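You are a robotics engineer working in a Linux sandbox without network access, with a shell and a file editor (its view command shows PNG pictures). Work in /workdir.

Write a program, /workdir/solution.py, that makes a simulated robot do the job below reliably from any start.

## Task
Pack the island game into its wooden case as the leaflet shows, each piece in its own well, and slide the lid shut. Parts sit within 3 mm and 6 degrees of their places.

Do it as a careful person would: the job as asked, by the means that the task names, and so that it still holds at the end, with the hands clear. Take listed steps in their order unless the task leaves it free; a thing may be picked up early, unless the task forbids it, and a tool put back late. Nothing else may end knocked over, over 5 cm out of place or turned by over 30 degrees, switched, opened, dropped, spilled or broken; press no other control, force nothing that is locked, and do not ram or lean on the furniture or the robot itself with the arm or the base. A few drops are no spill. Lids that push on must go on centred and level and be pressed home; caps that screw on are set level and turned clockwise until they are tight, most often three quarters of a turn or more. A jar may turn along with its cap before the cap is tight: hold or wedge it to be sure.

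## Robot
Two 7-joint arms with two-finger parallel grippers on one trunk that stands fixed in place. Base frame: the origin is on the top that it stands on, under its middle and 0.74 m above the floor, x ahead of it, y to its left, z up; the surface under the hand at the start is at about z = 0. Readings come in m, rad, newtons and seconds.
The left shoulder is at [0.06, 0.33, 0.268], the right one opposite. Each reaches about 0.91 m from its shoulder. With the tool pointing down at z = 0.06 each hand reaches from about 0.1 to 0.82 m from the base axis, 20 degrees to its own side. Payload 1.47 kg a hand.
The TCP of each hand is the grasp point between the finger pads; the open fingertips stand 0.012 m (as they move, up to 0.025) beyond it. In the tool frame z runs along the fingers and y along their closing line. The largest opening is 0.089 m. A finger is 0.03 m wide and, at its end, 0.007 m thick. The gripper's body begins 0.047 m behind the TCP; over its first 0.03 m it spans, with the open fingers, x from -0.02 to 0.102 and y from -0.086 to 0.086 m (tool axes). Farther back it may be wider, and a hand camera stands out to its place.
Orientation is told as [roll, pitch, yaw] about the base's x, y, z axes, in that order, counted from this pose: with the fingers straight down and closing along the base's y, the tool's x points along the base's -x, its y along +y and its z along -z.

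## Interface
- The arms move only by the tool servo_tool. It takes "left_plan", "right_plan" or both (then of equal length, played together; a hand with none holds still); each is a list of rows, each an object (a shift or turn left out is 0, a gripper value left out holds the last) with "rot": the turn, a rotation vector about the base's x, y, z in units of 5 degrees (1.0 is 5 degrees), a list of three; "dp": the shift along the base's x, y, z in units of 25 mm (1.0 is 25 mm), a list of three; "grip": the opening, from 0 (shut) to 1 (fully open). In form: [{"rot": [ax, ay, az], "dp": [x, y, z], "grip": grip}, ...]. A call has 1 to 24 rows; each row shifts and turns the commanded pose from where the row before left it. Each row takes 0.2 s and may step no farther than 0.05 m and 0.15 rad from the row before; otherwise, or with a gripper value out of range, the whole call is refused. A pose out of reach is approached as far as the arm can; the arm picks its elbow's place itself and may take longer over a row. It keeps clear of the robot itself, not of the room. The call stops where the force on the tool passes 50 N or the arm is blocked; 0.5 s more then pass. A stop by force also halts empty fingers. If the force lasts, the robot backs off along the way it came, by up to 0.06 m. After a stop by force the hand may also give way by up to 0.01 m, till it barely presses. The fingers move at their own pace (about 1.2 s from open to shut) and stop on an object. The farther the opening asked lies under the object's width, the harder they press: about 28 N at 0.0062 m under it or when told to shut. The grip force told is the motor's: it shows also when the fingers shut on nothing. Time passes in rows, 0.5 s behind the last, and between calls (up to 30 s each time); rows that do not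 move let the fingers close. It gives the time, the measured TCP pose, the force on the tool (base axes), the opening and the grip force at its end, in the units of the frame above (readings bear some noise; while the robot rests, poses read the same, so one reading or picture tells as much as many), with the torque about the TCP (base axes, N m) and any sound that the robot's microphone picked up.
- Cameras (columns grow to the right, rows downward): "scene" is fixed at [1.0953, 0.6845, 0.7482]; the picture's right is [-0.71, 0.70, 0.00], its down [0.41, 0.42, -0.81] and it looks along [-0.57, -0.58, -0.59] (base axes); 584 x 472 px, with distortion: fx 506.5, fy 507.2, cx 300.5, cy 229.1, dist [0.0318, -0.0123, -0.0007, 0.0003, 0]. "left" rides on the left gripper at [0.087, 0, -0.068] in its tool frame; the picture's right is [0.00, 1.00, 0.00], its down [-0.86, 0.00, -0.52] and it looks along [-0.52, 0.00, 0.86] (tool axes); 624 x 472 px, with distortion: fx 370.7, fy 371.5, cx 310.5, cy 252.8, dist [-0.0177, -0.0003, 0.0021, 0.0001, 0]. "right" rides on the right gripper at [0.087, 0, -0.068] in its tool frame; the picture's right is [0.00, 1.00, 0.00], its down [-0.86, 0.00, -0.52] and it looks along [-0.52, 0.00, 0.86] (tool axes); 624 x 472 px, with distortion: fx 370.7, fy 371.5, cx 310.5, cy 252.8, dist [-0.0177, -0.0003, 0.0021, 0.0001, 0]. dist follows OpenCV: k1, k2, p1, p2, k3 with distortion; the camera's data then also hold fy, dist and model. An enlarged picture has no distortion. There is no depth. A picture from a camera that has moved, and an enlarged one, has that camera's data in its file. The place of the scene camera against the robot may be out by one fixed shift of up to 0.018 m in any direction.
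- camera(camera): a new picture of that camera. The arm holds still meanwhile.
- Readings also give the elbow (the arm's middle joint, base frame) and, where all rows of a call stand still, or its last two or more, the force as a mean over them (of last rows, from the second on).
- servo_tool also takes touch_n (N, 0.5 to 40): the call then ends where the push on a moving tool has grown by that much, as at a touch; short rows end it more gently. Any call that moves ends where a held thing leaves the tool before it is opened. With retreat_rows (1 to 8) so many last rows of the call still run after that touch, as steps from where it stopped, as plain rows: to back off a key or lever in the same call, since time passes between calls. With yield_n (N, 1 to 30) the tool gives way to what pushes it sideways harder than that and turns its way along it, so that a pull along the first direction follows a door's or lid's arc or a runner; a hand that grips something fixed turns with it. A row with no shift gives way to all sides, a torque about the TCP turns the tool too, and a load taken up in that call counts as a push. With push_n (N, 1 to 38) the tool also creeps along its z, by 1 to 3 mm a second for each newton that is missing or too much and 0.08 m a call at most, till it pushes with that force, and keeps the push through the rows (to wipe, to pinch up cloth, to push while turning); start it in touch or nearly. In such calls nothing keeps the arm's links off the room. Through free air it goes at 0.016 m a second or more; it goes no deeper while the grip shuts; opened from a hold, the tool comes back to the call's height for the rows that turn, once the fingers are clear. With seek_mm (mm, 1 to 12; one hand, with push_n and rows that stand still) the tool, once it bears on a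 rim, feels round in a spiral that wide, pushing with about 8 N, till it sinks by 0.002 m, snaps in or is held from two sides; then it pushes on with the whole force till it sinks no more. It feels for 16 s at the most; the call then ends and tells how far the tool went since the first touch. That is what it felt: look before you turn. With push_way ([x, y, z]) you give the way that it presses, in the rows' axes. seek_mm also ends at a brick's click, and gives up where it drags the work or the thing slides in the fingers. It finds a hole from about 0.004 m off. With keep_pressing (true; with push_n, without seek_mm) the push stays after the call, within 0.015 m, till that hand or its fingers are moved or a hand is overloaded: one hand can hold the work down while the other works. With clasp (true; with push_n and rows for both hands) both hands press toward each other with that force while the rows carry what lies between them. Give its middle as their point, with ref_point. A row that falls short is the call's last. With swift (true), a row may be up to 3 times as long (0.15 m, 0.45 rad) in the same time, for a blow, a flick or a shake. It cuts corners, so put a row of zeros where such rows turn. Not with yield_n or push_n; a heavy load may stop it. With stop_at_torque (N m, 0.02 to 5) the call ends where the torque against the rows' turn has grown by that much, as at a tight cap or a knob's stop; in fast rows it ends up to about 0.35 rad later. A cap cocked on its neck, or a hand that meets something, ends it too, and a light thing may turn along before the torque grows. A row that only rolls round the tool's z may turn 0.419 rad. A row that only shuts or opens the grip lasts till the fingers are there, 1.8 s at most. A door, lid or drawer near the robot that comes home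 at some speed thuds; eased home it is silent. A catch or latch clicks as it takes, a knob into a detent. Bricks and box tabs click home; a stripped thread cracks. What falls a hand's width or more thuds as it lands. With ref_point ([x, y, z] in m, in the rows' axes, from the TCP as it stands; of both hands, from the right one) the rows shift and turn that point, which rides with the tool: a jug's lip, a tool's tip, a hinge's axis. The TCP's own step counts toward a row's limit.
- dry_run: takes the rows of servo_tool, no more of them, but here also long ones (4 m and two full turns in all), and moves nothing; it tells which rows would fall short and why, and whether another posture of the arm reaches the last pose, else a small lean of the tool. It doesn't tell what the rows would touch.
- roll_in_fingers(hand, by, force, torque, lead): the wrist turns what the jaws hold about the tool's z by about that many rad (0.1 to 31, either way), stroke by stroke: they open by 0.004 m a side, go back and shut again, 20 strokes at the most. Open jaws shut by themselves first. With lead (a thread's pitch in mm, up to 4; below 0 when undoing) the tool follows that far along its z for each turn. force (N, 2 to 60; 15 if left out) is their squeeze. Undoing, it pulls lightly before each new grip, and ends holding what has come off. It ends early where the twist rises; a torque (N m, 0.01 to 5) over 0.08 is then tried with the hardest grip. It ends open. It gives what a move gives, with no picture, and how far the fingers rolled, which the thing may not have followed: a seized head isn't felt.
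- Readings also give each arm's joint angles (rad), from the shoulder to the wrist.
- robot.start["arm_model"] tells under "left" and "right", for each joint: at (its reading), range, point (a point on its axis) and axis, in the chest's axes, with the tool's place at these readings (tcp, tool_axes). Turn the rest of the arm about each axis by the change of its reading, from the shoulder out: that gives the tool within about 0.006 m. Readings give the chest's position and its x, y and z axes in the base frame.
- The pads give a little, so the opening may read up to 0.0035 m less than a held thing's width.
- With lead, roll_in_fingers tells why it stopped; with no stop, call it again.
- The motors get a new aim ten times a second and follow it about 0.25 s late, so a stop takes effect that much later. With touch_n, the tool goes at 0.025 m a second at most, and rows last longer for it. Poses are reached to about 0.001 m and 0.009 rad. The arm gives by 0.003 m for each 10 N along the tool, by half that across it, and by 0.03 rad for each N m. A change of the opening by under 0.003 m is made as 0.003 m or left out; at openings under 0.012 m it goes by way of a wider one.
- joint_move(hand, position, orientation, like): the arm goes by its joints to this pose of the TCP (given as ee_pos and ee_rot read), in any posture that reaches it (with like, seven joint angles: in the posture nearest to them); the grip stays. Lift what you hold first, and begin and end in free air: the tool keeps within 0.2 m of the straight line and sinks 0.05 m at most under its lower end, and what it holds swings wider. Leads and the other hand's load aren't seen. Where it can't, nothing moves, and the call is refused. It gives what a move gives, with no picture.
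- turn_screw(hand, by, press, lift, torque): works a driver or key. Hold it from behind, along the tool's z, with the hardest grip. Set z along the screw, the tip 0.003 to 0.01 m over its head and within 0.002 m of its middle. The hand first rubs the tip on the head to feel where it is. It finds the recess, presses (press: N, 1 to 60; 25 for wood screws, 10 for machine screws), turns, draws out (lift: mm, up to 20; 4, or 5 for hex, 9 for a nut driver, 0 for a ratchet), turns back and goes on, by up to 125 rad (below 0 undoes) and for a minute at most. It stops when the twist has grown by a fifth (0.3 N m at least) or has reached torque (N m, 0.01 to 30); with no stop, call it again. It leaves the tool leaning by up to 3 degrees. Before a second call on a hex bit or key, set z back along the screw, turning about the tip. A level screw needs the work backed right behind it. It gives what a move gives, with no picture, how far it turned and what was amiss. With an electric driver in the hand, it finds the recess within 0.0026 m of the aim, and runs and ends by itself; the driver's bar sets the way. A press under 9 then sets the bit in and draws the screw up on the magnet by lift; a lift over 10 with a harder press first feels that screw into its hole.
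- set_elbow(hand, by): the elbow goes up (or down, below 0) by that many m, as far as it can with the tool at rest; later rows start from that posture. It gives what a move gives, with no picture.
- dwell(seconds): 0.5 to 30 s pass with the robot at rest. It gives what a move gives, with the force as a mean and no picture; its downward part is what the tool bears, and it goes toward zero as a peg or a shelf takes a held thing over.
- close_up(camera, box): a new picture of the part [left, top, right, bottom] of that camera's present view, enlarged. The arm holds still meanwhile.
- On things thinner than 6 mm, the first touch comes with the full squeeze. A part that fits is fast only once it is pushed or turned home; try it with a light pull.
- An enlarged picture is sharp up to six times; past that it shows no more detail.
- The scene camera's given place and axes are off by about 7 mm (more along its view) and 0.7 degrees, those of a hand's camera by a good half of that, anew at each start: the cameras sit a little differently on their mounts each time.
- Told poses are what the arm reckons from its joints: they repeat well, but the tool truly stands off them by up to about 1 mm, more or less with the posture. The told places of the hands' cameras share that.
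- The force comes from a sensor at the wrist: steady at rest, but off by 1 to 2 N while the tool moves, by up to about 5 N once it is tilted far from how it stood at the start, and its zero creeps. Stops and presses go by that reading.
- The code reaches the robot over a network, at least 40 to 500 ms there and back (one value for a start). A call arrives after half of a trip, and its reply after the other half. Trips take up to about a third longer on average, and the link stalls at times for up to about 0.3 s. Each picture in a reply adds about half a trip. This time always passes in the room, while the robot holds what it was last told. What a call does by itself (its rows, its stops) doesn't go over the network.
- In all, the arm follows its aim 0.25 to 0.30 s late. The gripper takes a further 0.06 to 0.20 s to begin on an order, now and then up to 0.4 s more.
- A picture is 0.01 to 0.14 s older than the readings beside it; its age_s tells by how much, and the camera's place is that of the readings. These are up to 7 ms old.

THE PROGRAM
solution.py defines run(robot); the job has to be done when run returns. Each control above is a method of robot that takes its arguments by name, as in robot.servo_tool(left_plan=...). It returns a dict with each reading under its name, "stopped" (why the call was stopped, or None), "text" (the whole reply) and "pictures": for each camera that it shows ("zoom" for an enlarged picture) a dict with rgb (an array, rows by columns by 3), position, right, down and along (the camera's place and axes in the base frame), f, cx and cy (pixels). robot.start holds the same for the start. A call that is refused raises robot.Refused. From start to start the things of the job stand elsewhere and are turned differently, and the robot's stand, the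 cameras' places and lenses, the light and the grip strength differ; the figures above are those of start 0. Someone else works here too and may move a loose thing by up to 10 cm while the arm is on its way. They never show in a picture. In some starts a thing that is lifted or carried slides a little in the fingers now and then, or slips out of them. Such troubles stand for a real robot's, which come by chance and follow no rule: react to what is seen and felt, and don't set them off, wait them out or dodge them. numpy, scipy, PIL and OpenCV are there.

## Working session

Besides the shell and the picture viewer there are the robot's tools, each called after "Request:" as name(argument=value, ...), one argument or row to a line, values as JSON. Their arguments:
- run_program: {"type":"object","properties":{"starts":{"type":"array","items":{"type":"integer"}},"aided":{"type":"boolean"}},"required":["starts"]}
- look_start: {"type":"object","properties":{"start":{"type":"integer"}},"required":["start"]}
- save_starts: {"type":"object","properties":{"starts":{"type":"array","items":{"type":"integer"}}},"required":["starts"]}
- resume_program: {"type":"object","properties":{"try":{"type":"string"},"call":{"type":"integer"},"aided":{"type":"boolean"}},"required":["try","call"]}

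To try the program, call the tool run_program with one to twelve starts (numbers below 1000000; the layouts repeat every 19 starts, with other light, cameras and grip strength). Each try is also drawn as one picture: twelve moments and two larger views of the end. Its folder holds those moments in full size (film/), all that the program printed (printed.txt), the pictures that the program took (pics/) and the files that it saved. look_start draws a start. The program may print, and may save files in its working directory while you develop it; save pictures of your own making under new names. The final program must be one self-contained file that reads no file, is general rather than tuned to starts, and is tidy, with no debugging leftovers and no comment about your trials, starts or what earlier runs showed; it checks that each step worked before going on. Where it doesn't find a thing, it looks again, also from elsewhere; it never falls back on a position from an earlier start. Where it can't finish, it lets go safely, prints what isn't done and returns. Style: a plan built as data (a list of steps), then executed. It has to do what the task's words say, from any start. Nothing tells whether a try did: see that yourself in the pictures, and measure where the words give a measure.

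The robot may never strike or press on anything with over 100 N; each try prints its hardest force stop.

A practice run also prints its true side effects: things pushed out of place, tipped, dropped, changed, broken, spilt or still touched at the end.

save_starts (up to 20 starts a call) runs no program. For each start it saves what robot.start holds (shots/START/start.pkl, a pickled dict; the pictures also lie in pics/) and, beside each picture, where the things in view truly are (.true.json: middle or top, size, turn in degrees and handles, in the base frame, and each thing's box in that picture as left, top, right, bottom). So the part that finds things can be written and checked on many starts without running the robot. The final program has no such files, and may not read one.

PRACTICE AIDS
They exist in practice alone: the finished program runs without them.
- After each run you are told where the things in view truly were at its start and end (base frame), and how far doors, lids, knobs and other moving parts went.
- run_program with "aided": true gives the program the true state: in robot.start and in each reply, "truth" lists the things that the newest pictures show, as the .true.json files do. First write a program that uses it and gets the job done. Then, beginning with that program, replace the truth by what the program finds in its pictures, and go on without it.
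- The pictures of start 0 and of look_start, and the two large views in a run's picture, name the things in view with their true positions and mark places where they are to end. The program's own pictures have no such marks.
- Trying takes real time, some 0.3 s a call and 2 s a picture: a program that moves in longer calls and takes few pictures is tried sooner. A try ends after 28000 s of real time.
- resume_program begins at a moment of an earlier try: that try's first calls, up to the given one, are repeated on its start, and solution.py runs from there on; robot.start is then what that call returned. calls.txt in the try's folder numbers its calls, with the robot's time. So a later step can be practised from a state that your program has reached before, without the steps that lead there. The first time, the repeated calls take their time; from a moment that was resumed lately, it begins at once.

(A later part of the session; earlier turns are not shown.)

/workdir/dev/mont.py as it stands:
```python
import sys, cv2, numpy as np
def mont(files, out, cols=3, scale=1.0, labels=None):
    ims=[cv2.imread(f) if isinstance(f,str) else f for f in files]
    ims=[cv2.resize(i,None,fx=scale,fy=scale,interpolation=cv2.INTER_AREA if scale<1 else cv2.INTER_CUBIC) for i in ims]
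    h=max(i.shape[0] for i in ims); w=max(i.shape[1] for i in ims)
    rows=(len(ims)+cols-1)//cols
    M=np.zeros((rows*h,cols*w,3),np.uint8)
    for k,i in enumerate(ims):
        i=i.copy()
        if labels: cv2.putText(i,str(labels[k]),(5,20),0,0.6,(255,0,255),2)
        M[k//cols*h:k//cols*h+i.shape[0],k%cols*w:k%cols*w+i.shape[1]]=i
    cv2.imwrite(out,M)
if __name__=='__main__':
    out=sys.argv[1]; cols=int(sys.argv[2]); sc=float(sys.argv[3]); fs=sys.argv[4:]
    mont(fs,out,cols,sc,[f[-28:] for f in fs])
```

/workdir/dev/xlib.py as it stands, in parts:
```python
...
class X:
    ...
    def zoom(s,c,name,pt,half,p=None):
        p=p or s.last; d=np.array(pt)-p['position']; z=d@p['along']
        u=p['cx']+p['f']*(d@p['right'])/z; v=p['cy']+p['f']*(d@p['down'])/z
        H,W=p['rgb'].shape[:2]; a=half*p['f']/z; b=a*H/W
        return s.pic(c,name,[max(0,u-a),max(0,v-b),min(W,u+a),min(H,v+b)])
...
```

View /workdir/dev/m.png

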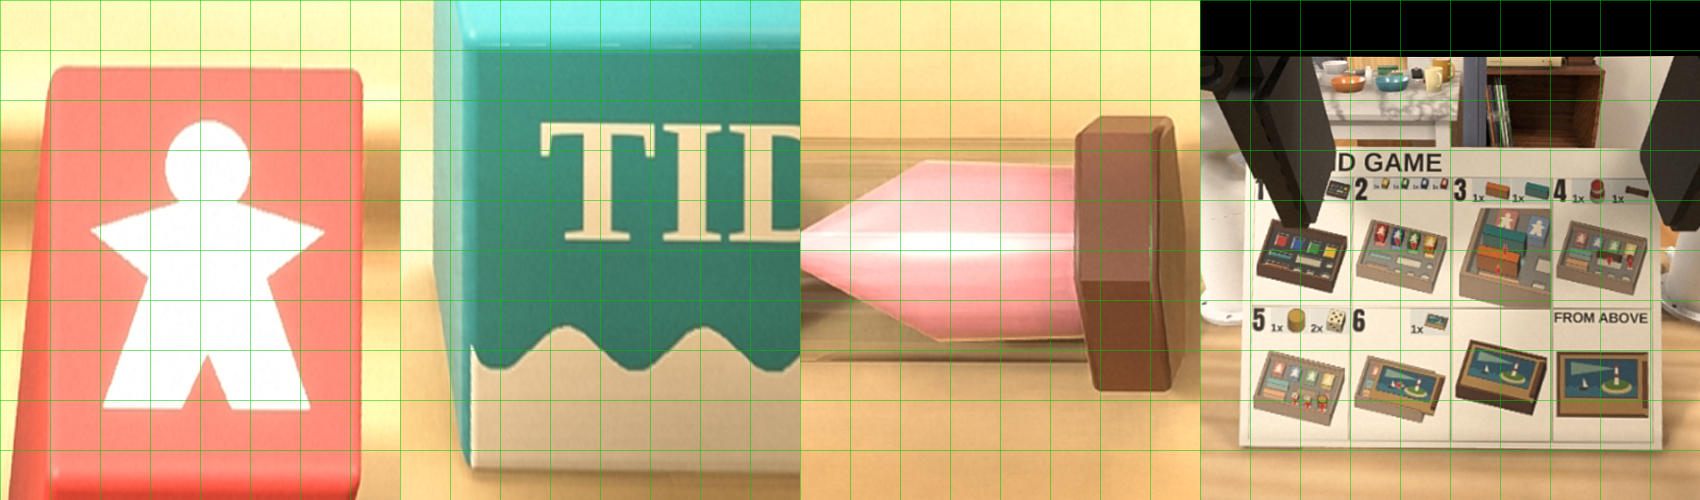

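```bash
cd /workdir; cat > dev/p1_shapes.py <<'E'
"""Pack the island game into its case and slide the lid shut.

Things are found by fitting shape models to the pictures of the hand cameras.
PLAN, at the end of the file, lists the steps of the job.  Lengths are in
millimetres and poses are 4x4 matrices in the base frame.
"""
import itertools
from collections import namedtuple

import cv2
import numpy as np
from scipy.ndimage import gaussian_filter1d, grey_dilation
from scipy.optimize import least_squares
from scipy.spatial.transform import Rotation

# ------------------------------------------------------------------ geometry

UP = np.array([0.0, 0.0, 1.0])


def rigid(rotation=None, position=(0, 0, 0)):
    pose = np.eye(4)
    if rotation is not None:
        pose[:3, :3] = rotation
    pose[:3, 3] = position
    return pose


def shift(x=0.0, y=0.0, z=0.0):
    return rigid(None, (x, y, z))


def turn(axis, degrees):
    return rigid(Rotation.from_euler(axis, degrees, degrees=True).as_matrix())


def inverse(pose):
    return rigid(pose[:3, :3].T, -pose[:3, :3].T @ pose[:3, 3])


def apply(pose, points):
    return np.asarray(points, float) @ pose[:3, :3].T + pose[:3, 3]


def nudge(pose, twist):
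    """The pose shifted by twist[:3] and turned about its origin by twist[3:]."""
    return rigid(Rotation.from_rotvec(twist[3:]).as_matrix() @ pose[:3, :3], pose[:3, 3] + twist[:3])


def twist_to(pose, goal):
    """The twist that nudges pose to goal."""
    spin = Rotation.from_matrix(goal[:3, :3] @ pose[:3, :3].T).as_rotvec()
    return np.r_[goal[:3, 3] - pose[:3, 3], spin]


def apart(pose, other):
    """Distance, and angle in degrees, between two poses."""
    twist = twist_to(pose, other)
    return np.linalg.norm(twist[:3]), np.degrees(np.linalg.norm(twist[3:]))


def near(pose, other, distance, degrees):
    gap, angle = apart(pose, other)
    return gap <= distance and angle <= degrees


def heading(pose):
    return np.degrees(np.arctan2(pose[1, 0], pose[0, 0]))


def lean(pose):
    return np.degrees(np.arccos(np.clip(pose[2, 2], -1, 1)))


def wrap(degrees, period=360):
    return (degrees + period / 2) % period - period / 2


def unit(vectors):
    return vectors / np.maximum(np.linalg.norm(vectors, axis=-1, keepdims=True), 1e-9)


def grid(*axes):
    return np.array(list(itertools.product(*axes)), float)


class Block:
    """A box from low to high in the frame of pose: something that hides or is in the way."""

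    def __init__(self, low, high, pose=None):
        self.low, self.high = np.array(low, float), np.array(high, float)
        self.pose = np.eye(4) if pose is None else pose

    def at(self, pose):
        return Block(self.low, self.high, pose @ self.pose)

    def corners(self):
        return apply(self.pose, grid(*zip(self.low, self.high)))

    def distance(self, points):
        """Signed distance of points from the box."""
        local = apply(inverse(self.pose), points)
        out = np.maximum(self.low - local, local - self.high)
        return np.linalg.norm(np.maximum(out, 0), axis=-1) + np.minimum(out.max(-1), 0)

    def hides(self, points, eye):
        back = inverse(self.pose)
        local = apply(back, points)
        ray = apply(back, eye) - local + 1e-9
        a, b = (self.low - local) / ray, (self.high - local) / ray
        return np.minimum(np.maximum(a, b).min(-1), 1) > np.maximum(np.minimum(a, b).max(-1), 0)


# -------------------------------------------------------------------- shapes

# Each paint runs from its palest to its deepest look in (log R/G, log G/B),
# followed by the range of its brightness.
PAINTS = {
    "red": ((0.50, 0.08), (1.50, 0.25), 30, 300),
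    "blue": ((-0.15, -0.25), (-0.60, -0.70), 25, 300),
    "green": ((-0.26, 0.30), (-0.75, 0.75), 25, 300),
    "yellow": ((0.02, 0.60), (0.36, 1.50), 50, 300),
    "teal": ((-0.32, 0.00), (-1.20, 0.06), 25, 300),
    "orange": ((0.33, 0.42), (0.80, 1.15), 70, 300),
    "gold": ((0.17, 0.66), (0.50, 1.45), 40, 300),
    "pink": ((0.20, 0.00), (0.60, 0.08), 70, 300),
    "white": ((0.00, 0.00), (0.10, 0.18), 90, 300),
    "cream": ((0.04, 0.12), (0.20, 0.36), 70, 300),
    "grey": ((-0.03, -0.03), (0.07, 0.08), 0, 135),
    "pip": ((-0.02, -0.02), (0.20, 0.24), 0, 150),
    "walnut": ((0.30, 0.22), (0.62, 0.66), 20, 230),
    "pine": ((0.08, 0.26), (0.26, 0.50), 80, 300),
    "sky": ((-0.25, -0.10), (-0.62, -0.20), 50, 300),
    "beam": ((-0.08, 0.03), (-0.18, 0.12), 90, 300),
    "grass": ((-0.16, 0.38), (-0.30, 0.65), 60, 300),
    "print": ((0.00, 0.00), (0.35, 0.45), 0, 170),
}


def oblong(length, width, x=0.0, y=0.0):
    return np.array([[-1, -1], [1, -1], [1, 1], [-1, 1]]) * [length / 2, width / 2] + [x, y]


def oval(rx, ry=None, x=0.0, y=0.0, sides=24):
    angle = np.arange(sides) * 2 * np.pi / sides
    return np.c_[x + rx * np.cos(angle), y + (ry or rx) * np.sin(angle)]


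def level(outline, z):
    return np.c_[outline, np.full(len(outline), z)]


def inside(outline, points):
    """Which points lie within the polygon."""
    a, b = outline[:, None], np.roll(outline, -1, 0)[:, None]
    x, y = points[:, 0], points[:, 1]
    crossing = a[..., 0] + (y - a[..., 1]) * (b[..., 0] - a[..., 0]) / (b[..., 1] - a[..., 1] + 1e-12)
    return (((a[..., 1] > y) != (b[..., 1] > y)) & (x < crossing)).sum(0) % 2 == 1


def area_vector(corners):
    return np.cross(corners, np.roll(corners, -1, 0)).sum(0) / 2


class Shape:
    """The look of a thing, as spots on its faces and marks along their borders.

    A mark has its face to the left of its direction.  It shows as an outline
    where the face beyond it is turned away, else only if the border is sharp.
    """

    SPOT = np.dtype([("at", float, 3), ("normal", float, 3), ("area", float), ("paint", "U8")])
    MARK = np.dtype([("at", float, 3), ("along", float, 3), ("normal", float, 3), ("beyond", float, 3),
                     ("sharp", bool), ("round", float), ("paint", "U8")])

    def __init__(self, size, key, pitch):
        self.size, self.key, self.pitch = np.array(size, float), key, pitch
        self.spots, self.marks = np.zeros(0, self.SPOT), np.zeros(0, self.MARK)
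        self.screens = []
        self.solids = [Block(-self.size / 2, self.size / 2)]

    def border(self, a, b, normal, beyond, paint, sharp=False, rounding=0.0):
        count = max(1, int(np.linalg.norm(b - a) / self.pitch * 1.6))
        marks = [(a + (b - a) * (i + 0.75) / (count + 0.5), unit(b - a), normal, beyond, sharp, rounding, paint)
                 for i in range(count)]
        self.marks = np.r_[self.marks, np.array(marks, self.MARK)]

    def cover(self, corners, paint, weight=1.0):
        """Spread spots over a flat face, in place of any that were there."""
        area = area_vector(corners)
        normal, first = unit(area), unit(corners[1] - corners[0])
        frame = rigid(np.c_[first, np.cross(normal, first), normal], corners.mean(0))
        outline = apply(inverse(frame), corners)[:, :2]
        old = apply(inverse(frame), self.spots["at"])
        self.spots = self.spots[~(inside(outline, old) & (abs(old[:, 2]) < 0.01))]
        counts = np.maximum(1, np.round(np.ptp(outline, axis=0) / self.pitch)).astype(int)
        points = outline.min(0) + np.ptp(outline, axis=0) * grid(*[(np.arange(n) + 0.5) / n for n in counts])
        points = apply(frame, level(points[inside(outline, points)], 0))
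        if paint:
            spots = [(p, normal, weight * np.linalg.norm(area) / len(points), paint) for p in points]
            self.spots = np.r_[self.spots, np.array(spots, self.SPOT)]

    def loft(self, rings, paints, frame=np.eye(4), rounding=0.0):
        """Add a solid through (outline, z) rings, with a paint for each band between them."""
        rings = [apply(frame, level(outline, z)) for outline, z in rings]
        faces = [(rings[0][::-1], paints[0]), (rings[-1], paints[-1])]
        for low, high, paint in zip(rings, rings[1:], paints):
            faces += [(np.array([low[i - 1], low[i], high[i], high[i - 1]]), paint) for i in range(len(low))]
        sides = {}
        for corners, paint in faces:
            self.cover(corners, paint)
            for a, b in zip(corners, np.roll(corners, -1, 0)):
                sides[tuple(a), tuple(b)] = unit(area_vector(corners)), paint
        for (a, b), (normal, paint) in sides.items():
            beyond, other = sides[b, a]
            sharp = other != paint or normal @ beyond < 0.75
            self.border(np.array(a), np.array(b), normal, beyond, paint, sharp, rounding)
        return self

    def decal(self, outline, paint, frame, weight=1.0, edged=True):
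        """Add a print; its outline runs anticlockwise in the xy plane of frame."""
        corners = apply(frame, level(np.array(outline, float), 0))
        self.cover(corners, paint, weight)
        if edged:
            for a, b in zip(corners, np.roll(corners, -1, 0)):
                self.border(a, b, frame[:3, 2], -frame[:3, 2], paint)

    def hides(self, points, eye):
        hidden = np.zeros(len(points), bool)
        for screen in self.screens:
            hidden |= screen.hides(points, eye)
        return hidden


# The case's frame lies under its middle, with x towards the end that takes the lid.
CASE_SIZE = (240, 170, 64)
INSERT_TOP, LEDGE = 20.0, 53.0
Well = namedtuple("Well", "x y floor outline paint")
WELLS = {
    "red box": Well(-78, 46, 6, oblong(33.2, 43.2), "red"),
    "blue box": Well(-26, 46, 6, oblong(33.2, 43.2), "blue"),
    "green box": Well(26, 46, 6, oblong(33.2, 43.2), "green"),
    "yellow box": Well(78, 46, 6, oblong(33.2, 43.2), "yellow"),
    "teal deck": Well(-66, -6, 5, oblong(69.2, 19.2), "teal"),
    "orange deck": Well(-66, -46, 5, oblong(69.2, 19.2), "orange"),
    "sand timer": Well(24, -5, 10, oblong(76.2, 28.9), "white"),
    "lighthouse": Well(89, -3, 8, oval(10.5), "white"),
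    "coin pot": Well(86, -47, 8, oval(15.6), "white"),
    "first die": Well(0, -49, 12, oblong(21.2, 21.2), "white"),
    "second die": Well(40, -49, 12, oblong(21.2, 21.2), "white"),
}


class CaseShape(Shape):
    def __init__(self):
        super().__init__(CASE_SIZE, "grey", 9.0)
        self.solids = [Block((-120, -85, 0), (120, -77, 64)), Block((-120, 77, 0), (120, 85, 64)),
                       Block((-120, -85, 0), (-112, 85, 64)), Block((112, -85, 0), (120, 85, LEDGE)),
                       Block((-112, -77, 0), (112, 77, INSERT_TOP))]
        self.screens = [Block(wall.low + 0.6, wall.high - 0.6) for wall in self.solids[:4]]
        self.decal(oblong(224, 154), "grey", shift(z=INSERT_TOP))
        for outline in (oblong(240, 8, 0, 81), oblong(240, 8, 0, -81), oblong(8, 154, -116, 0)):
            self.cover(level(outline, 64), "walnut")
        rim = level(oblong(240, 170), 64)
        for a, b in ((2, 3), (3, 0), (0, 1)):
            self.border(rim[a], rim[b], UP, np.cross(unit(rim[b] - rim[a]), UP), "walnut", True, 0.6)
        for well in WELLS.values():
            mouth = level(well.outline + [well.x, well.y], INSERT_TOP)
            drop = UP * (well.floor + 0.2 - INSERT_TOP)
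            self.cover(mouth, None)
            self.cover(mouth + drop, well.paint, 3.0)
            for a, b in zip(mouth, np.roll(mouth, -1, 0)):
                inward = np.cross(UP, unit(b - a))
                self.border(a, b, UP, inward, well.paint)
                self.border(a + drop, b + drop, UP, -inward, well.paint)

    def hides(self, points, eye):
        rise = (INSERT_TOP - points[:, 2:]) / (eye[2] - points[:, 2:])
        crossing = points + (eye - points) * rise
        sunk = points[:, 2] < INSERT_TOP - 1
        for well in WELLS.values():
            sunk[sunk] = ~inside(well.outline + [well.x, well.y], crossing[sunk])
        return sunk | super().hides(points, eye)


def cuboid(size, paint, pitch, rounding):
    outline = oblong(*size[:2])
    return Shape(size, paint, pitch).loft([(outline, -size[2] / 2), (outline, size[2] / 2)], [paint],
                                          rounding=rounding)


def box_shape(paint):
    shape = cuboid((32, 42, 36), paint, 4.0, 1.2)
    half = [(2.5, -13.3), (10.4, -13.3), (5.9, -0.4), (11.7, 4.4), (2.9, 7.4), (4.3, 10.0), (4.0, 13.0), (2.3, 15.0)]
    shape.decal([(0, -8.1)] + half + [(0, 15.6)] + [(-x, y) for x, y in half[::-1]], "white", shift(z=18), 2.0)
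    return shape


def deck_shape(paint):
    shape = cuboid((68, 18, 44), paint, 4.5, 1.2)
    for side in (0, 180):
        face = turn("z", side) @ turn("x", 90) @ shift(z=9)
        shape.decal(oblong(68, 12, 0, -16), "cream", face, edged=False)
    shape.marks["paint"][(shape.marks["at"][:, 2] < -10) & (abs(shape.marks["normal"][:, 1]) > 0.9)] = "cream"
    return shape


def die_shape():
    shape = cuboid((20, 20, 20), "white", 3.0, 1.5)
    shape.key = "pip"
    two, four = [(-1, 1), (1, -1)], [(-1, 1), (1, -1), (-1, -1), (1, 1)]
    faces = [(turn("y", -90), [(0, 0)]), (turn("x", 180), two), (turn("x", 90), two + [(0, 0)]),
             (turn("x", -90), four), (np.eye(4), four + [(0, 0)]), (turn("y", 90), four + [(0, -1), (0, 1)])]
    for frame, pips in faces:
        for x, y in pips:
            shape.decal(oval(1.9, None, 5 * x, 5 * y, 6), "pip", frame @ shift(z=10), 5.0)
    return shape


def timer_shape():
    shape = Shape((75, 27.7, 24), "pink", 3.5)
    for side in (0, 180):
        frame = turn("z", side) @ turn("y", 90) @ turn("z", 90)
        cap = oval(13.86, sides=6)
        shape.loft([(cap, 30.5), (cap, 37.5)], ["walnut"], frame, 0.7)
        bulb = [(oval(r, sides=16), z) for r, z in ((1.2, 0.1), (7.7, 14.5), (7.7, 30.4))]
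        shape.loft(bulb, ["pink", "pink"], frame)
        shape.screens += [Block((-6.5, -11.5, 31), (6.5, 11.5, 37), frame @ turn("z", a)) for a in (0, 60, 120)]
        shape.screens.append(Block((-5, -5, 14), (5, 5, 30), frame))
    return shape


def lighthouse_shape():
    profile = [(10, 0), (10, 14), (9.1, 23.5), (7.7, 33), (8.9, 33.2), (0.6, 41)]
    return Shape((20, 20, 41), "red", 3.5).loft([(oval(r, sides=20), z - 20.5) for r, z in profile],
                                                ["white", "red", "white", "red", "red"])


def pot_shape():
    profile = [(15, 0), (15, 31.5), (13.5, 33)]
    return Shape((30, 30, 33), "gold", 4.0).loft([(oval(r, sides=28), z - 16.5) for r, z in profile],
                                                 ["gold", "gold"])


# The lid's frame lies under its middle, with x towards the handle.
LID_THICKNESS = 4.0
LID_HANDLE = Block((103.5, -60, LID_THICKNESS), (115.5, 60, 21))


def lid_shape():
    shape = Shape((231, 161, 21), "sky", 9.0)
    shape.solids = [Block((-115.5, -80.5, 0), (115.5, 80.5, LID_THICKNESS)), LID_HANDLE]
    shape.screens = [Block(LID_HANDLE.low + 1, LID_HANDLE.high - 1)]
    top = shift(z=LID_THICKNESS)
    shape.decal(oblong(231, 161), "pine", top, 0.3)
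    shape.decal(oblong(189.5, 100.4, -7.0, 15.8), "sky", top)
    shape.decal([(-86.8, 58.2), (-86.8, 23.8), (28, 41.7)], "beam", top)
    shape.decal(oval(40, 18, 32.6, -7.2), "cream", top)
    shape.decal(oval(32.3, 14, 32.6, -0.8), "grass", top, 2.0)
    marks = shape.marks
    shape.marks = marks[~((marks["paint"] == "cream") & (marks["at"][:, 1] > 3))]
    bar = oblong(*(LID_HANDLE.high - LID_HANDLE.low)[:2], (LID_HANDLE.low[0] + LID_HANDLE.high[0]) / 2)
    return shape.loft([(bar, LID_THICKNESS), (bar, LID_HANDLE.high[2])], ["walnut"], rounding=1.5)


def leaflet_shape():
    """Its frame lies under the middle of the card, which faces -y."""
    shape = Shape((420, 140, 265), "white", 22.0)
    card = shift(y=-70, z=2) @ turn("x", 62)
    shape.solids = [Block((-210, 0, -4), (210, 297, 0), card)]
    shape.decal(oblong(420, 297, 0, 148.5), "white", card)
    for x, y in grid((-152, -51, 51, 152), (65, 195)):
        shape.decal(oblong(80, 60, x, y), "print", card, edged=False)
    return shape


def tray_shape():
    shape = Shape((290, 290, 17), "pine", 12.0)
    shape.solids = [Block((139, -145, 0), (145, 145, 17), turn("z", a)) for a in (0, 90, 180, 270)]
    shape.solids.append(Block((-145, -145, 0), (145, 145, 5)))
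    return shape


SHAPES = {
    **{paint + " box": box_shape(paint) for paint in ("red", "blue", "green", "yellow")},
    **{paint + " deck": deck_shape(paint) for paint in ("teal", "orange")},
    **dict.fromkeys(("first die", "second die"), die_shape()),
    **dict.fromkeys(("left tray", "right tray"), tray_shape()),
    "sand timer": timer_shape(), "lighthouse": lighthouse_shape(), "coin pot": pot_shape(),
    "case": CaseShape(), "lid": lid_shape(), "leaflet": leaflet_shape(),
}


def finger_reach(gap):
    """How far the fingertips stand beyond the TCP; the fingers swing on 55 mm links."""
    return np.sqrt(55.0 ** 2 - (gap / 2 - 9.0) ** 2) - 30.0


def finger_blocks(gap):
    """The fingers and their links in the tool's frame."""
    tip, half = finger_reach(gap), gap / 2
    return [Block((-width, half + inner, tip - top), (width, half + outer, tip - bottom), turn("z", side))
            for side in (0, 180)
            for width, inner, outer, bottom, top in ((16.8, 0.5, 7.5, -0.8, 41), (9, 5, 14, 7, 41),
                                                     (16, 3, 18, 39, 58), (16, 3, 48, 50, 90))]


E
cat > dev/p2_vision.py <<'E'
# -------------------------------------------------------------------- vision

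Fit = namedtuple("Fit", "pose edges paint seen matches")


def freedom(x=0.0, y=0.0, z=0.0, roll=0.0, pitch=0.0, yaw=0.0, frame=np.eye(4)):
    """The twists by which a guessed pose may be off, given along the axes of frame (mm, degrees)."""
    spread = np.r_[x, y, z, np.radians([roll, pitch, yaw])]
    return (np.kron(np.eye(2), frame[:3, :3]) * spread)[:, spread > 0]


def tones(rgb):
    """Two colour ratios that shading leaves nearly alone, and the brightness."""
    log = np.log(np.maximum(rgb, 0) + 6)
    return log[..., 0] - log[..., 1], log[..., 1] - log[..., 2], rgb.max(-1)


def likeness(paint, a, b, value):
    """How much, from 0 to 1, these tones look like the paint."""
    (a0, b0), (a1, b1), darkest, brightest = PAINTS[paint]
    share = np.clip(((a - a0) * (a1 - a0) + (b - b0) * (b1 - b0)) / ((a1 - a0) ** 2 + (b1 - b0) ** 2), 0, 1)
    ideal_a, ideal_b = a0 + share * (a1 - a0), b0 + share * (b1 - b0)
    off = np.hypot(a - ideal_a, b - ideal_b) / (0.055 + 0.1 * np.hypot(ideal_a, ideal_b))
    return np.clip(1.7 - off, 0, 1) * np.clip(np.minimum(value - darkest, brightest - value) / 30 + 0.5, 0, 1)


class View:
    """One picture, free of distortion, with its camera and whatever blocks the sight."""

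    def __init__(self, picture, mount=np.eye(4), blocks=()):
        self.focal = np.array([picture["f"], picture.get("fy", picture["f"])])
        self.centre = np.array([picture["cx"], picture["cy"]]) - 0.5
        self.size = np.array(picture["rgb"].shape[1::-1])
        rgb = picture["rgb"].astype(np.float32)
        if picture.get("dist") is not None:
            lens = np.array([[self.focal[0], 0, self.centre[0]], [0, self.focal[1], self.centre[1]], [0, 0, 1]])
            maps = cv2.initUndistortRectifyMap(lens, np.array(picture["dist"], float), None, lens,
                                               tuple(map(int, self.size)), cv2.CV_32FC1)
            rgb = cv2.remap(rgb, *maps, cv2.INTER_CUBIC, borderMode=cv2.BORDER_REPLICATE)
        self.rgb = cv2.GaussianBlur(rgb, (0, 0), 0.7)
        axes = Rotation.from_matrix(np.c_[picture["right"], picture["down"], picture["along"]]).as_matrix()
        self.told = rigid(axes, 1000 * np.array(picture["position"]))
        self.pose = self.told @ mount
        self.blocks = list(blocks)
        self.maps = {}

    @property
    def eye(self):
        return self.pose[:3, 3]

    def project(self, points, pose=None):
        local = apply(inverse(self.pose if pose is None else pose), points)
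        return self.centre + self.focal * local[..., :2] / np.maximum(local[..., 2:], 1.0)

    def cast(self, pixels, z):
        """Where the rays through these pixels come down to height z."""
        rays = level((pixels - self.centre) / self.focal, 1.0) @ self.pose[:3, :3].T
        return self.eye + rays * ((z - self.eye[2]) / np.minimum(rays[:, 2], -1e-3))[:, None]

    def sees(self, points, blocks=(), margin=4):
        pixels = self.project(points)
        seen = ((pixels >= margin) & (pixels < self.size - margin - 1)).all(-1)
        for block in [*self.blocks, *blocks]:
            seen[seen] = ~block.hides(points[seen], self.eye)
        return seen

    def sample(self, pixels):
        pixels = pixels.astype(np.float32)
        return cv2.remap(self.rgb, pixels[..., 0], pixels[..., 1], cv2.INTER_LINEAR, borderMode=cv2.BORDER_REPLICATE)

    def map(self, paint):
        """The likeness of each pixel to the paint; a pip also needs white around it."""
        if paint not in self.maps:
            self.maps[paint] = likeness(paint, *tones(self.rgb)).astype(np.float32)
            if paint == "pip":
                width = int(8 * self.focal[0] / self.eye[2]) | 1
                closed = cv2.morphologyEx(self.rgb, cv2.MORPH_CLOSE, np.ones((width, width), np.uint8))
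                dip = 1 - self.rgb.max(-1) / np.maximum(closed.max(-1), 1)
                self.maps[paint] = (np.clip(5 * dip - 0.8, 0, 1) * likeness("white", *tones(closed))).astype(np.float32)
        return self.maps[paint]

    def lookup(self, paints, pixels):
        """The likeness of the pixels (..., n, 2) to their n paints."""
        columns, rows = np.moveaxis(np.clip(np.rint(pixels), 0, self.size - 1).astype(int), -1, 0)
        found = np.zeros(rows.shape)
        for paint in np.unique(paints):
            chosen = paints == paint
            found[..., chosen] = self.map(paint)[rows[..., chosen], columns[..., chosen]]
        return found


def facing_spots(view, shape, pose):
    """The spots that the shape turns to the camera, and the areas that they show it."""
    eye = apply(inverse(pose), view.eye)
    slant = (unit(eye - shape.spots["at"]) * shape.spots["normal"]).sum(1)
    chosen = (slant > 0.1) & ~shape.hides(shape.spots["at"], eye)
    return shape.spots[chosen], shape.spots["area"][chosen] * slant[chosen]


class Contour:
    """The marks of a posed shape that a view shows, and the picture across each of them."""

    def __init__(self, view, shape, pose, blocks):
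        eye = apply(inverse(pose), view.eye)
        marks = shape.marks
        sight = unit(eye - marks["at"])
        own, beyond = (sight * marks["normal"]).sum(1), (sight * marks["beyond"]).sum(1)
        shown = (own > 0) & ((beyond <= 0) | (marks["sharp"] & (own >= beyond)))
        marks, sight, outline = marks[shown], sight[shown], beyond[shown] <= 0
        ridge = marks["normal"] + marks["beyond"]
        graze = unit(np.cross(marks["along"], sight))
        bulge = np.where(outline[:, None], graze, unit(ridge))
        core = ridge / np.maximum(1 + (marks["normal"] * marks["beyond"]).sum(1), 0.1)[:, None]
        local = marks["at"] + marks["round"][:, None] * (bulge - core)
        open_to_view = ~shape.hides(local, eye)
        chosen = open_to_view & view.sees(apply(pose, local), blocks)
        self.view, self.possible = view, open_to_view.sum()
        self.local, self.paints, self.outline = local[chosen], marks["paint"][chosen], outline[chosen]
        self.weight = np.where(self.outline, 1.0, 0.4)
        points = apply(pose, self.local)
        self.pixels = view.project(points)
        along = unit(view.project(apply(pose, self.local + 0.1 * marks["along"][chosen])) - self.pixels)
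        self.along, self.outward = along, np.c_[-along[:, 1], along[:, 0]]
        slope = np.stack([((view.project(points + 0.1 * axis) - self.pixels) * self.outward).sum(1) / 0.1
                          for axis in np.eye(3)], 1)
        self.jacobian = np.c_[slope, np.cross(points - pose[:3, 3], slope)]

    def edges(self, reach, step):
        """Offsets across the marks, how much each is like the expected edge, and the contrast there."""
        offsets = np.arange(-reach - 4, reach + 4 + step / 2, step)
        across = self.pixels[:, None] + offsets[:, None] * self.outward[:, None]
        rgb = sum(self.view.sample(across + k * self.along[:, None]) for k in (-1.5, 0, 1.5)) / 3
        slope = gaussian_filter1d(rgb, 0.7 / step, axis=1, order=1, mode="nearest") / step
        shade = unit(rgb + 6)
        hue_slope = slope - shade * (slope * shade).sum(-1, keepdims=True)
        contrast = np.sqrt((slope ** 2).sum(-1) + 6 * (hue_slope ** 2).sum(-1))
        strength = contrast / (np.linalg.norm(rgb, axis=-1) + 60)
        like = np.zeros(contrast.shape)
        for paint in np.unique(self.paints):
            like[self.paints == paint] = likeness(paint, *tones(rgb[self.paints == paint]))
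        side = int(round(2 / step))
        within, without = np.roll(like, side, 1), np.roll(like, -side, 1) * self.outline[:, None]
        merit = strength ** 2 / (strength ** 2 + 0.02 ** 2) * (0.5 + 0.5 * within) * (1 - 0.4 * without)
        peak = (contrast >= np.roll(contrast, 1, 1)) & (contrast > np.roll(contrast, -1, 1))
        return offsets, merit * (peak & (abs(offsets) <= reach)), contrast

    def nearest_edges(self, reach):
        """For each mark the offset of its best edge, to a fraction of a pixel, and that edge's merit."""
        offsets, merit, contrast = self.edges(reach, 0.5)
        best = np.clip((merit * np.exp(-0.5 * (offsets / reach) ** 2)).argmax(1), 1, len(offsets) - 2)
        rows = np.arange(len(best))
        before, here, after = (contrast[rows, best + k] for k in (-1, 0, 1))
        part = 0.25 * (after - before) / np.maximum(2 * here - before - after, 1e-6)
        return offsets[best] + np.clip(part, -0.5, 0.5), merit[rows, best]


def contours_of(views, shape, pose, blocks):
    contours = [Contour(view, shape, pose, blocks) for view in views]
    return [contour for contour in contours if len(contour.pixels) >= 8]


def sweep(contours, basis, spent, spread):
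    """The change of pose, in units of basis, that lays the most marks onto edges."""
    random = np.random.default_rng(0)
    jacobian = np.vstack([contour.jacobian for contour in contours]) @ basis
    weight = np.concatenate([contour.weight for contour in contours])
    scale = np.linalg.norm(jacobian, axis=1).mean()
    reach = int(np.clip(2.5 * spread * scale, 4, 70))
    merit = np.vstack([contour.edges(reach, 1.0)[1] for contour in contours])
    best, scatter = np.zeros(len(spent)), np.eye(len(spent)) * spread
    for _ in range(7):
        width = max(1.5, 0.7 * np.linalg.norm(jacobian @ scatter, axis=1).mean())
        tent = -abs(np.arange(-int(width) - 1, int(width) + 2))[None] / (width + 1)
        field = grey_dilation(merit, structure=tent, mode="constant")
        trials = np.r_[[best], best + random.normal(size=(400, len(best))) @ scatter.T]
        columns = np.clip(np.rint(trials @ jacobian.T).astype(int) + reach + 4, 0, merit.shape[1] - 1)
        score = field[np.arange(len(weight)), columns] @ weight / weight.sum()
        elite = trials[np.argsort(0.004 * ((trials + spent) ** 2).sum(1) - score)[:30]]
        best = elite[0]
        scatter = np.linalg.cholesky((elite - best).T @ (elite - best) / 30 + 1e-6 * np.eye(len(best)))
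    return best


def refine(views, shape, pose, basis, blocks=(), spreads=(1.0, 0.3)):
    """Fit a shape to the views, starting at pose and moving it within the freedom given by basis."""
    spent = np.zeros(basis.shape[1])
    for spread, reach in [(spread, None) for spread in spreads] + [(None, 3), (None, 2), (None, 2)]:
        contours = contours_of(views, shape, pose, blocks)
        if not contours:
            return Fit(pose, 0.0, 0.0, 0.0, [])
        if spread:
            change = sweep(contours, basis, spent, spread)
        else:
            found = [contour.nearest_edges(reach) for contour in contours]
            offset, merit = map(np.concatenate, zip(*found))
            jacobian = np.vstack([contour.jacobian for contour in contours]) @ basis
            weight = np.concatenate([contour.weight for contour in contours])
            change = np.zeros(len(spent))
            for _ in range(5):
                trust = weight * merit / (1 + ((offset - jacobian @ change) / (0.25 * reach)) ** 2)
                change = np.linalg.solve(jacobian.T * trust @ jacobian + np.eye(len(spent)),
                                         jacobian.T @ (trust * offset) - spent)
        pose, spent = nudge(pose, basis @ change), spent + change
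    met = np.minimum(2 * merit, 1) * np.clip(2 - abs(offset - jacobian @ change) / 0.8, 0, 1)
    matches = [(contour.view, contour.local, contour.pixels + o[:, None] * contour.outward, contour.outward,
                m * contour.weight) for contour, (o, m) in zip(contours, found)]
    seen = max(len(contour.pixels) / contour.possible for contour in contours)
    return Fit(pose, met @ weight / weight.sum(), paint_match(views, shape, pose, blocks), seen, matches)


def paint_match(views, shape, pose, blocks=()):
    """The share of the shape's visible surface that has the right colour in the views."""
    right, total = 0.0, 1e-9
    for view in views:
        spots, areas = facing_spots(view, shape, pose)
        points = apply(pose, spots["at"])
        areas = areas * view.sees(points, blocks)
        right += areas @ view.lookup(spots["paint"], view.project(points))
        total += areas.sum()
    return right / total


def key_pixels(view, shape, distance):
    """Pixels at which the middle of the shape might be, going by its key colour."""
    span = np.median(shape.size) * view.focal[0] / distance
    density = cv2.blur(view.map(shape.key), (int(span) | 1,) * 2)
    step = max(1, int(span / (16 if shape.key == "pip" else 11)))
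    rows, columns = np.nonzero(density[::step, ::step] > {"pip": 0.04, "pink": 0.1}.get(shape.key, 0.22))
    return np.c_[columns, rows] * float(step)


def propose(view, shape, places, attitude, yaws, count):
    """The few poses, at these places and turns, whose colours agree best with the view."""
    scored = []
    cells = np.floor(places[:, :2] / (2 * shape.size.max()))
    for cell in np.unique(cells, axis=0):
        group = places[(cells == cell).all(1)]
        for yaw in yaws:
            rotation = (turn("z", yaw) @ attitude)[:3, :3]
            spots, areas = facing_spots(view, shape, rigid(rotation, group.mean(0)))
            pixels = view.project(group[:, None] + spots["at"] @ rotation.T)
            framed = ((pixels >= 0) & (pixels < view.size)).all(-1)
            score = ((view.lookup(spots["paint"], pixels) - 0.4) * framed) @ areas
            scored += [(score[i], rigid(rotation, group[i])) for i in best_apart(score, group, shape.size.min())]
    chosen = []
    for score, pose in sorted(scored, key=lambda entry: -entry[0]):
        if score > 0 and not any(near(pose, other, np.median(shape.size) / 2, 40) for _, other in chosen):
            chosen.append((score, pose))
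            if len(chosen) == count:
                break
    return chosen


def best_apart(score, places, distance):
    """The index of the best score, and of the best one well away from it."""
    first = score.argmax()
    far = np.linalg.norm(places - places[first], axis=1) > distance
    return {first, np.where(far, score, -np.inf).argmax() if far.any() else first}


def find_tray(view, middle, blocks):
    """The pose of a square tray near middle, by the straight edges of its rim, and how clear they are."""
    cell, half = 2.0, 150
    ticks = np.arange(-half, half + 1) * cell
    plane = np.stack([*np.meshgrid(ticks, ticks, indexing="ij"), np.full((len(ticks),) * 2, 15.0)], -1)
    points = plane + [middle[0], middle[1], 0]
    grey = np.log(view.sample(view.project(points)).sum(-1) + 30)
    valid = cv2.erode(view.sees(points, blocks).astype(np.float32), np.ones((5, 5), np.uint8))
    rim, best = int(round(142 / cell)), (-1.0, None)
    for yaw in np.arange(-45, 45, 1.0):
        warp = cv2.getRotationMatrix2D((half, half), -yaw, 1.0)
        turned, mask = (cv2.warpAffine(image, warp, image.shape) for image in (grey, valid))
        mask = cv2.erode(mask, np.ones((5, 5), np.uint8))
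        score = 0
        for axis in (0, 1):
            run = (2 * rim - 10, 1) if axis == 0 else (1, 2 * rim - 10)
            ridge = np.clip(-gaussian_filter1d(turned, 1.2, axis=axis, order=2) / 0.02, -1, 1) * mask
            line = np.sqrt(np.maximum(cv2.blur(ridge, run), 0) + 0.05)
            score = score + np.roll(line, rim, axis) + np.roll(line, -rim, axis)
        score = score[rim:-rim, rim:-rim] / 4
        i, j = np.unravel_index(score.argmax(), score.shape)
        if score[i, j] > best[0]:
            best = score[i, j], shift(*middle[:2]) @ turn("z", yaw) @ shift(ticks[i + rim], ticks[j + rim])
    return best[1], best[0]


def solve_mount(matches, pose):
    """How a hand camera truly sits, from edges of the case (standing on the table) in several views.

    Returns the correction to the camera's told pose, the case's pose and the worst view's misfit in pixels.
    """
    def unpack(x):
        return nudge(np.eye(4), x[:6] * [4, 4, 8, 0.007, 0.007, 0.007]), shift(x[6], x[7]) @ turn("z", x[8])

    def misfits(x):
        mount, case = unpack(x)
        return [((view.project(apply(case, local), view.told @ mount) - pixels) * outward).sum(1)[merit > 0.4]
                for view, local, pixels, outward, merit in matches]

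    x = np.r_[np.zeros(6), pose[:2, 3], heading(pose)]
    for scale in (5.0, 0.4):
        x = least_squares(lambda x: np.concatenate([*misfits(x), x[:6]]), x, loss="soft_l1", f_scale=scale).x
    return *unpack(x), max(np.median(abs(misfit)) for misfit in misfits(x))


E
cat > dev/vt.py <<'E'
import glob,pickle,json,time,sys
for f in sorted(glob.glob('dev/p[12]_*.py')): exec(compile(open(f).read(),f,'exec'))
from mont import mont
DOWN=rigid(np.diag([-1.,1,-1]))
def tool(st,h): return rigid(Rotation.from_euler('xyz',st[h+'_ee_rot']).as_matrix(),1000*np.array(st[h+'_ee_pos']))@DOWN
def mkview(p,st,h,mount=np.eye(4)): return View(p,mount,[b.at(tool(st,h)) for b in finger_blocks(1000*st[h+'_finger_gap'])] if h!='scene' else [])
def load(f,mount=np.eye(4)):
    p=pickle.load(open(f,'rb')); v=mkview(p,p['state'],p['cam'],mount); v.p=p; return v
def draw(v,items,blocks=(),sc=1):
    im=cv2.resize(np.clip(v.rgb,0,255).astype('u1')[:,:,::-1],None,fx=sc,fy=sc,interpolation=cv2.INTER_CUBIC)
    for sh,pose in items:
        c=Contour(v,sh,pose,blocks)
        for p,o in zip(c.pixels,c.outline): cv2.circle(im,tuple(np.rint(((p+.5)*sc-.5)*16).astype(int).tolist()),16,(0,255,0) if o else (255,0,255),-1,cv2.LINE_AA,4)
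    return im
def ps(p): return '%s yaw %.2f lean %.1f'%(p[:3,3].round(2),heading(p),lean(p))
def fs(f): return '%s e%.2f p%.2f s%.2f'%(ps(f.pose),f.edges,f.paint,f.seen)
E
cat > dev/t1.py <<'E'
from vt import *
sh=SHAPES['case']; M=[]; ims=[]
for n in (1,2,3,5,6):
    v=load('runs/004_start4/case%d.pkl'%n); t=time.time()
    pl=v.cast(key_pixels(v,sh,v.eye[2]*1.1),20)*[1,1,0]; pr=propose(v,sh,pl,np.eye(4),range(0,360,10),3); t1=time.time()
    f=refine([v],sh,pr[0][1],freedom(8,8,8,.5,.5,4)); print(n,len(pl),[round(s) for s,_ in pr],ps(pr[0][1]),'|',fs(f),round(t1-t,2),round(time.time()-t1,2)); M.append(f.matches[0]); ims.append(draw(v,[(sh,f.pose)]))
for sel in ([0,1,2,3,4],[0,2,3],[0,2],[0,3],[4,2]):
    m,c,e=solve_mount([M[i] for i in sel],f.pose); print(sel,(twist_to(np.eye(4),m)*[1,1,1,57.3,57.3,57.3]).round(2),ps(c),e)
m=solve_mount(M,f.pose)[0]; pickle.dump(m,open('dev/m4r.pkl','wb'))
T={'red box':(430,-185,23),'teal deck':(515,-160,27),'sand timer':(600,-282.5,17),'lighthouse':(600,-120,25.5),'first die':(600,-185,15)}
for n,k in zip(T,('box','deck','timer','pawn','die')):
    for pic in ('tray1','tray2','tray3','a_'+k):
        v=load('runs/004_start4/%s.pkl'%pic,m); t=time.time(); f=refine([v],SHAPES[n],shift(3,-3)@shift(*T[n])@turn('z',94),freedom(4,4,yaw=5)); print(n,pic,fs(f),round(time.time()-t,2))
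    ims.append(draw(v,[(SHAPES[n],f.pose)]))
mont(ims[:1]+ims[5:],'dev/m.png',3,0.9)
E
python3 dev/t1.py
```

```text
1 149 [13699] [494.07 104.39   0.  ] yaw 90.00 lean 0.0 | [485.69 101.25  -8.57] yaw 88.67 lean 0.7 e0.94 p0.86 s0.97 0.92 0.12
2 326 [24028] [489.39 100.02   0.  ] yaw 90.00 lean 0.0 | [490.77 100.93 -10.32] yaw 88.44 lean 0.5 e0.90 p0.89 s0.96 1.55 0.14
3 232 [22081] [486.08  96.37   0.  ] yaw 90.00 lean 0.0 | [488.74  93.23  -9.47] yaw 88.56 lean 0.6 e0.92 p0.90 s1.00 1.25 0.12
5 298 [22185] [495.19 100.03   0.  ] yaw 90.00 lean 0.0 | [494.71 102.77  -9.64] yaw 88.51 lean 0.5 e0.95 p0.93 s0.98 1.37 0.13
6 179 [13625] [488.68 105.29   0.  ] yaw 90.00 lean 0.0 | [486.11 101.6   -8.77] yaw 88.64 lean 0.5 e0.89 p0.89 s0.91 0.95 0.12
[0, 1, 2, 3, 4] [  5.52   0.88 -10.48   0.34  -0.42   0.07] [492.13  97.72   0.  ] yaw 88.32 lean 0.0 0.3391324391161859
[0, 2, 3] [  5.03   1.55 -10.46   0.48  -0.32  -0.09] [492.12  97.75   0.  ] yaw 88.50 lean 0.0 0.31079201309693033
[0, 2] [  4.25   1.5  -10.54   0.51  -0.16  -0.66] [492.11  98.01   0.  ] yaw 89.12 lean 0.0 0.2301471068142427
[0, 3] [  5.12   1.37 -10.58   0.44  -0.27  -0.37] [491.86  97.62   0.  ] yaw 88.78 lean 0.0 0.2100965225338346
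[4, 2] [  5.02   1.32 -10.56   0.47  -0.34  -0.18] [492.07  98.     0.  ] yaw 88.60 lean 0.0 0.2372463616861347
red box tray1 [ 432.97 -184.45   23.  ] yaw 89.02 lean 0.0 e0.91 p0.83 s1.00 0.12
red box tray2 [ 433.31 -183.     23.  ] yaw 90.80 lean 0.0 e0.80 p0.78 s1.00 0.14
red box tray3 [ 432.19 -184.89   23.  ] yaw 89.42 lean 0.0 e0.93 p0.81 s1.00 0.11
red box a_box [ 433.54 -184.41   23.  ] yaw 89.40 lean 0.0 e0.60 p0.88 s1.00 0.13
teal deck tray1 [ 517.16 -159.74   27.  ] yaw 89.94 lean 0.0 e0.85 p0.61 s0.84 0.11
teal deck tray2 [ 516.76 -159.27   27.  ] yaw 88.86 lean 0.0 e0.70 p0.64 s1.00 0.1
teal deck tray3 [ 516.7  -160.08   27.  ] yaw 89.55 lean 0.0 e0.79 p0.76 s1.00 0.1
teal deck a_deck [ 517.46 -159.79   27.  ] yaw 89.43 lean 0.0 e0.67 p0.64 s0.84 0.11
sand timer tray1 [ 600.3  -282.64   17.  ] yaw 89.79 lean 0.0 e0.66 p0.91 s1.00 0.14
sand timer tray2 [ 599.98 -282.65   17.  ] yaw 89.56 lean 0.0 e0.82 p0.85 s1.00 0.13
sand timer tray3 [ 600.45 -283.19   17.  ] yaw 89.58 lean 0.0 e0.86 p0.94 s1.00 0.12
sand timer a_timer [ 600.28 -282.69   17.  ] yaw 89.11 lean 0.0 e0.45 p0.83 s1.00 0.14
lighthouse tray1 [ 601.76 -120.79   25.5 ] yaw 93.87 lean 0.0 e0.64 p0.71 s1.00 0.1
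lighthouse tray2 [ 601.05 -119.88   25.5 ] yaw 93.60 lean 0.0 e0.68 p0.54 s1.00 0.1
lighthouse tray3 [ 601.55 -120.9    25.5 ] yaw 93.76 lean 0.0 e0.81 p0.60 s1.00 0.1
lighthouse a_pawn [ 602.   -121.06   25.5 ] yaw 92.50 lean 0.0 e0.46 p0.76 s1.00 0.11
first die tray1 [ 601.25 -185.41   15.  ] yaw 89.85 lean 0.0 e0.84 p0.78 s1.00 0.21
first die tray2 [ 600.62 -184.89   15.  ] yaw 89.78 lean 0.0 e0.80 p0.58 s1.00 0.18
first die tray3 [ 601.18 -185.74   15.  ] yaw 91.22 lean 0.0 e0.97 p1.00 s1.00 0.16
first die a_die [ 601.3  -185.41   15.  ] yaw 89.64 lean 0.0 e0.78 p0.77 s1.00 0.24
```

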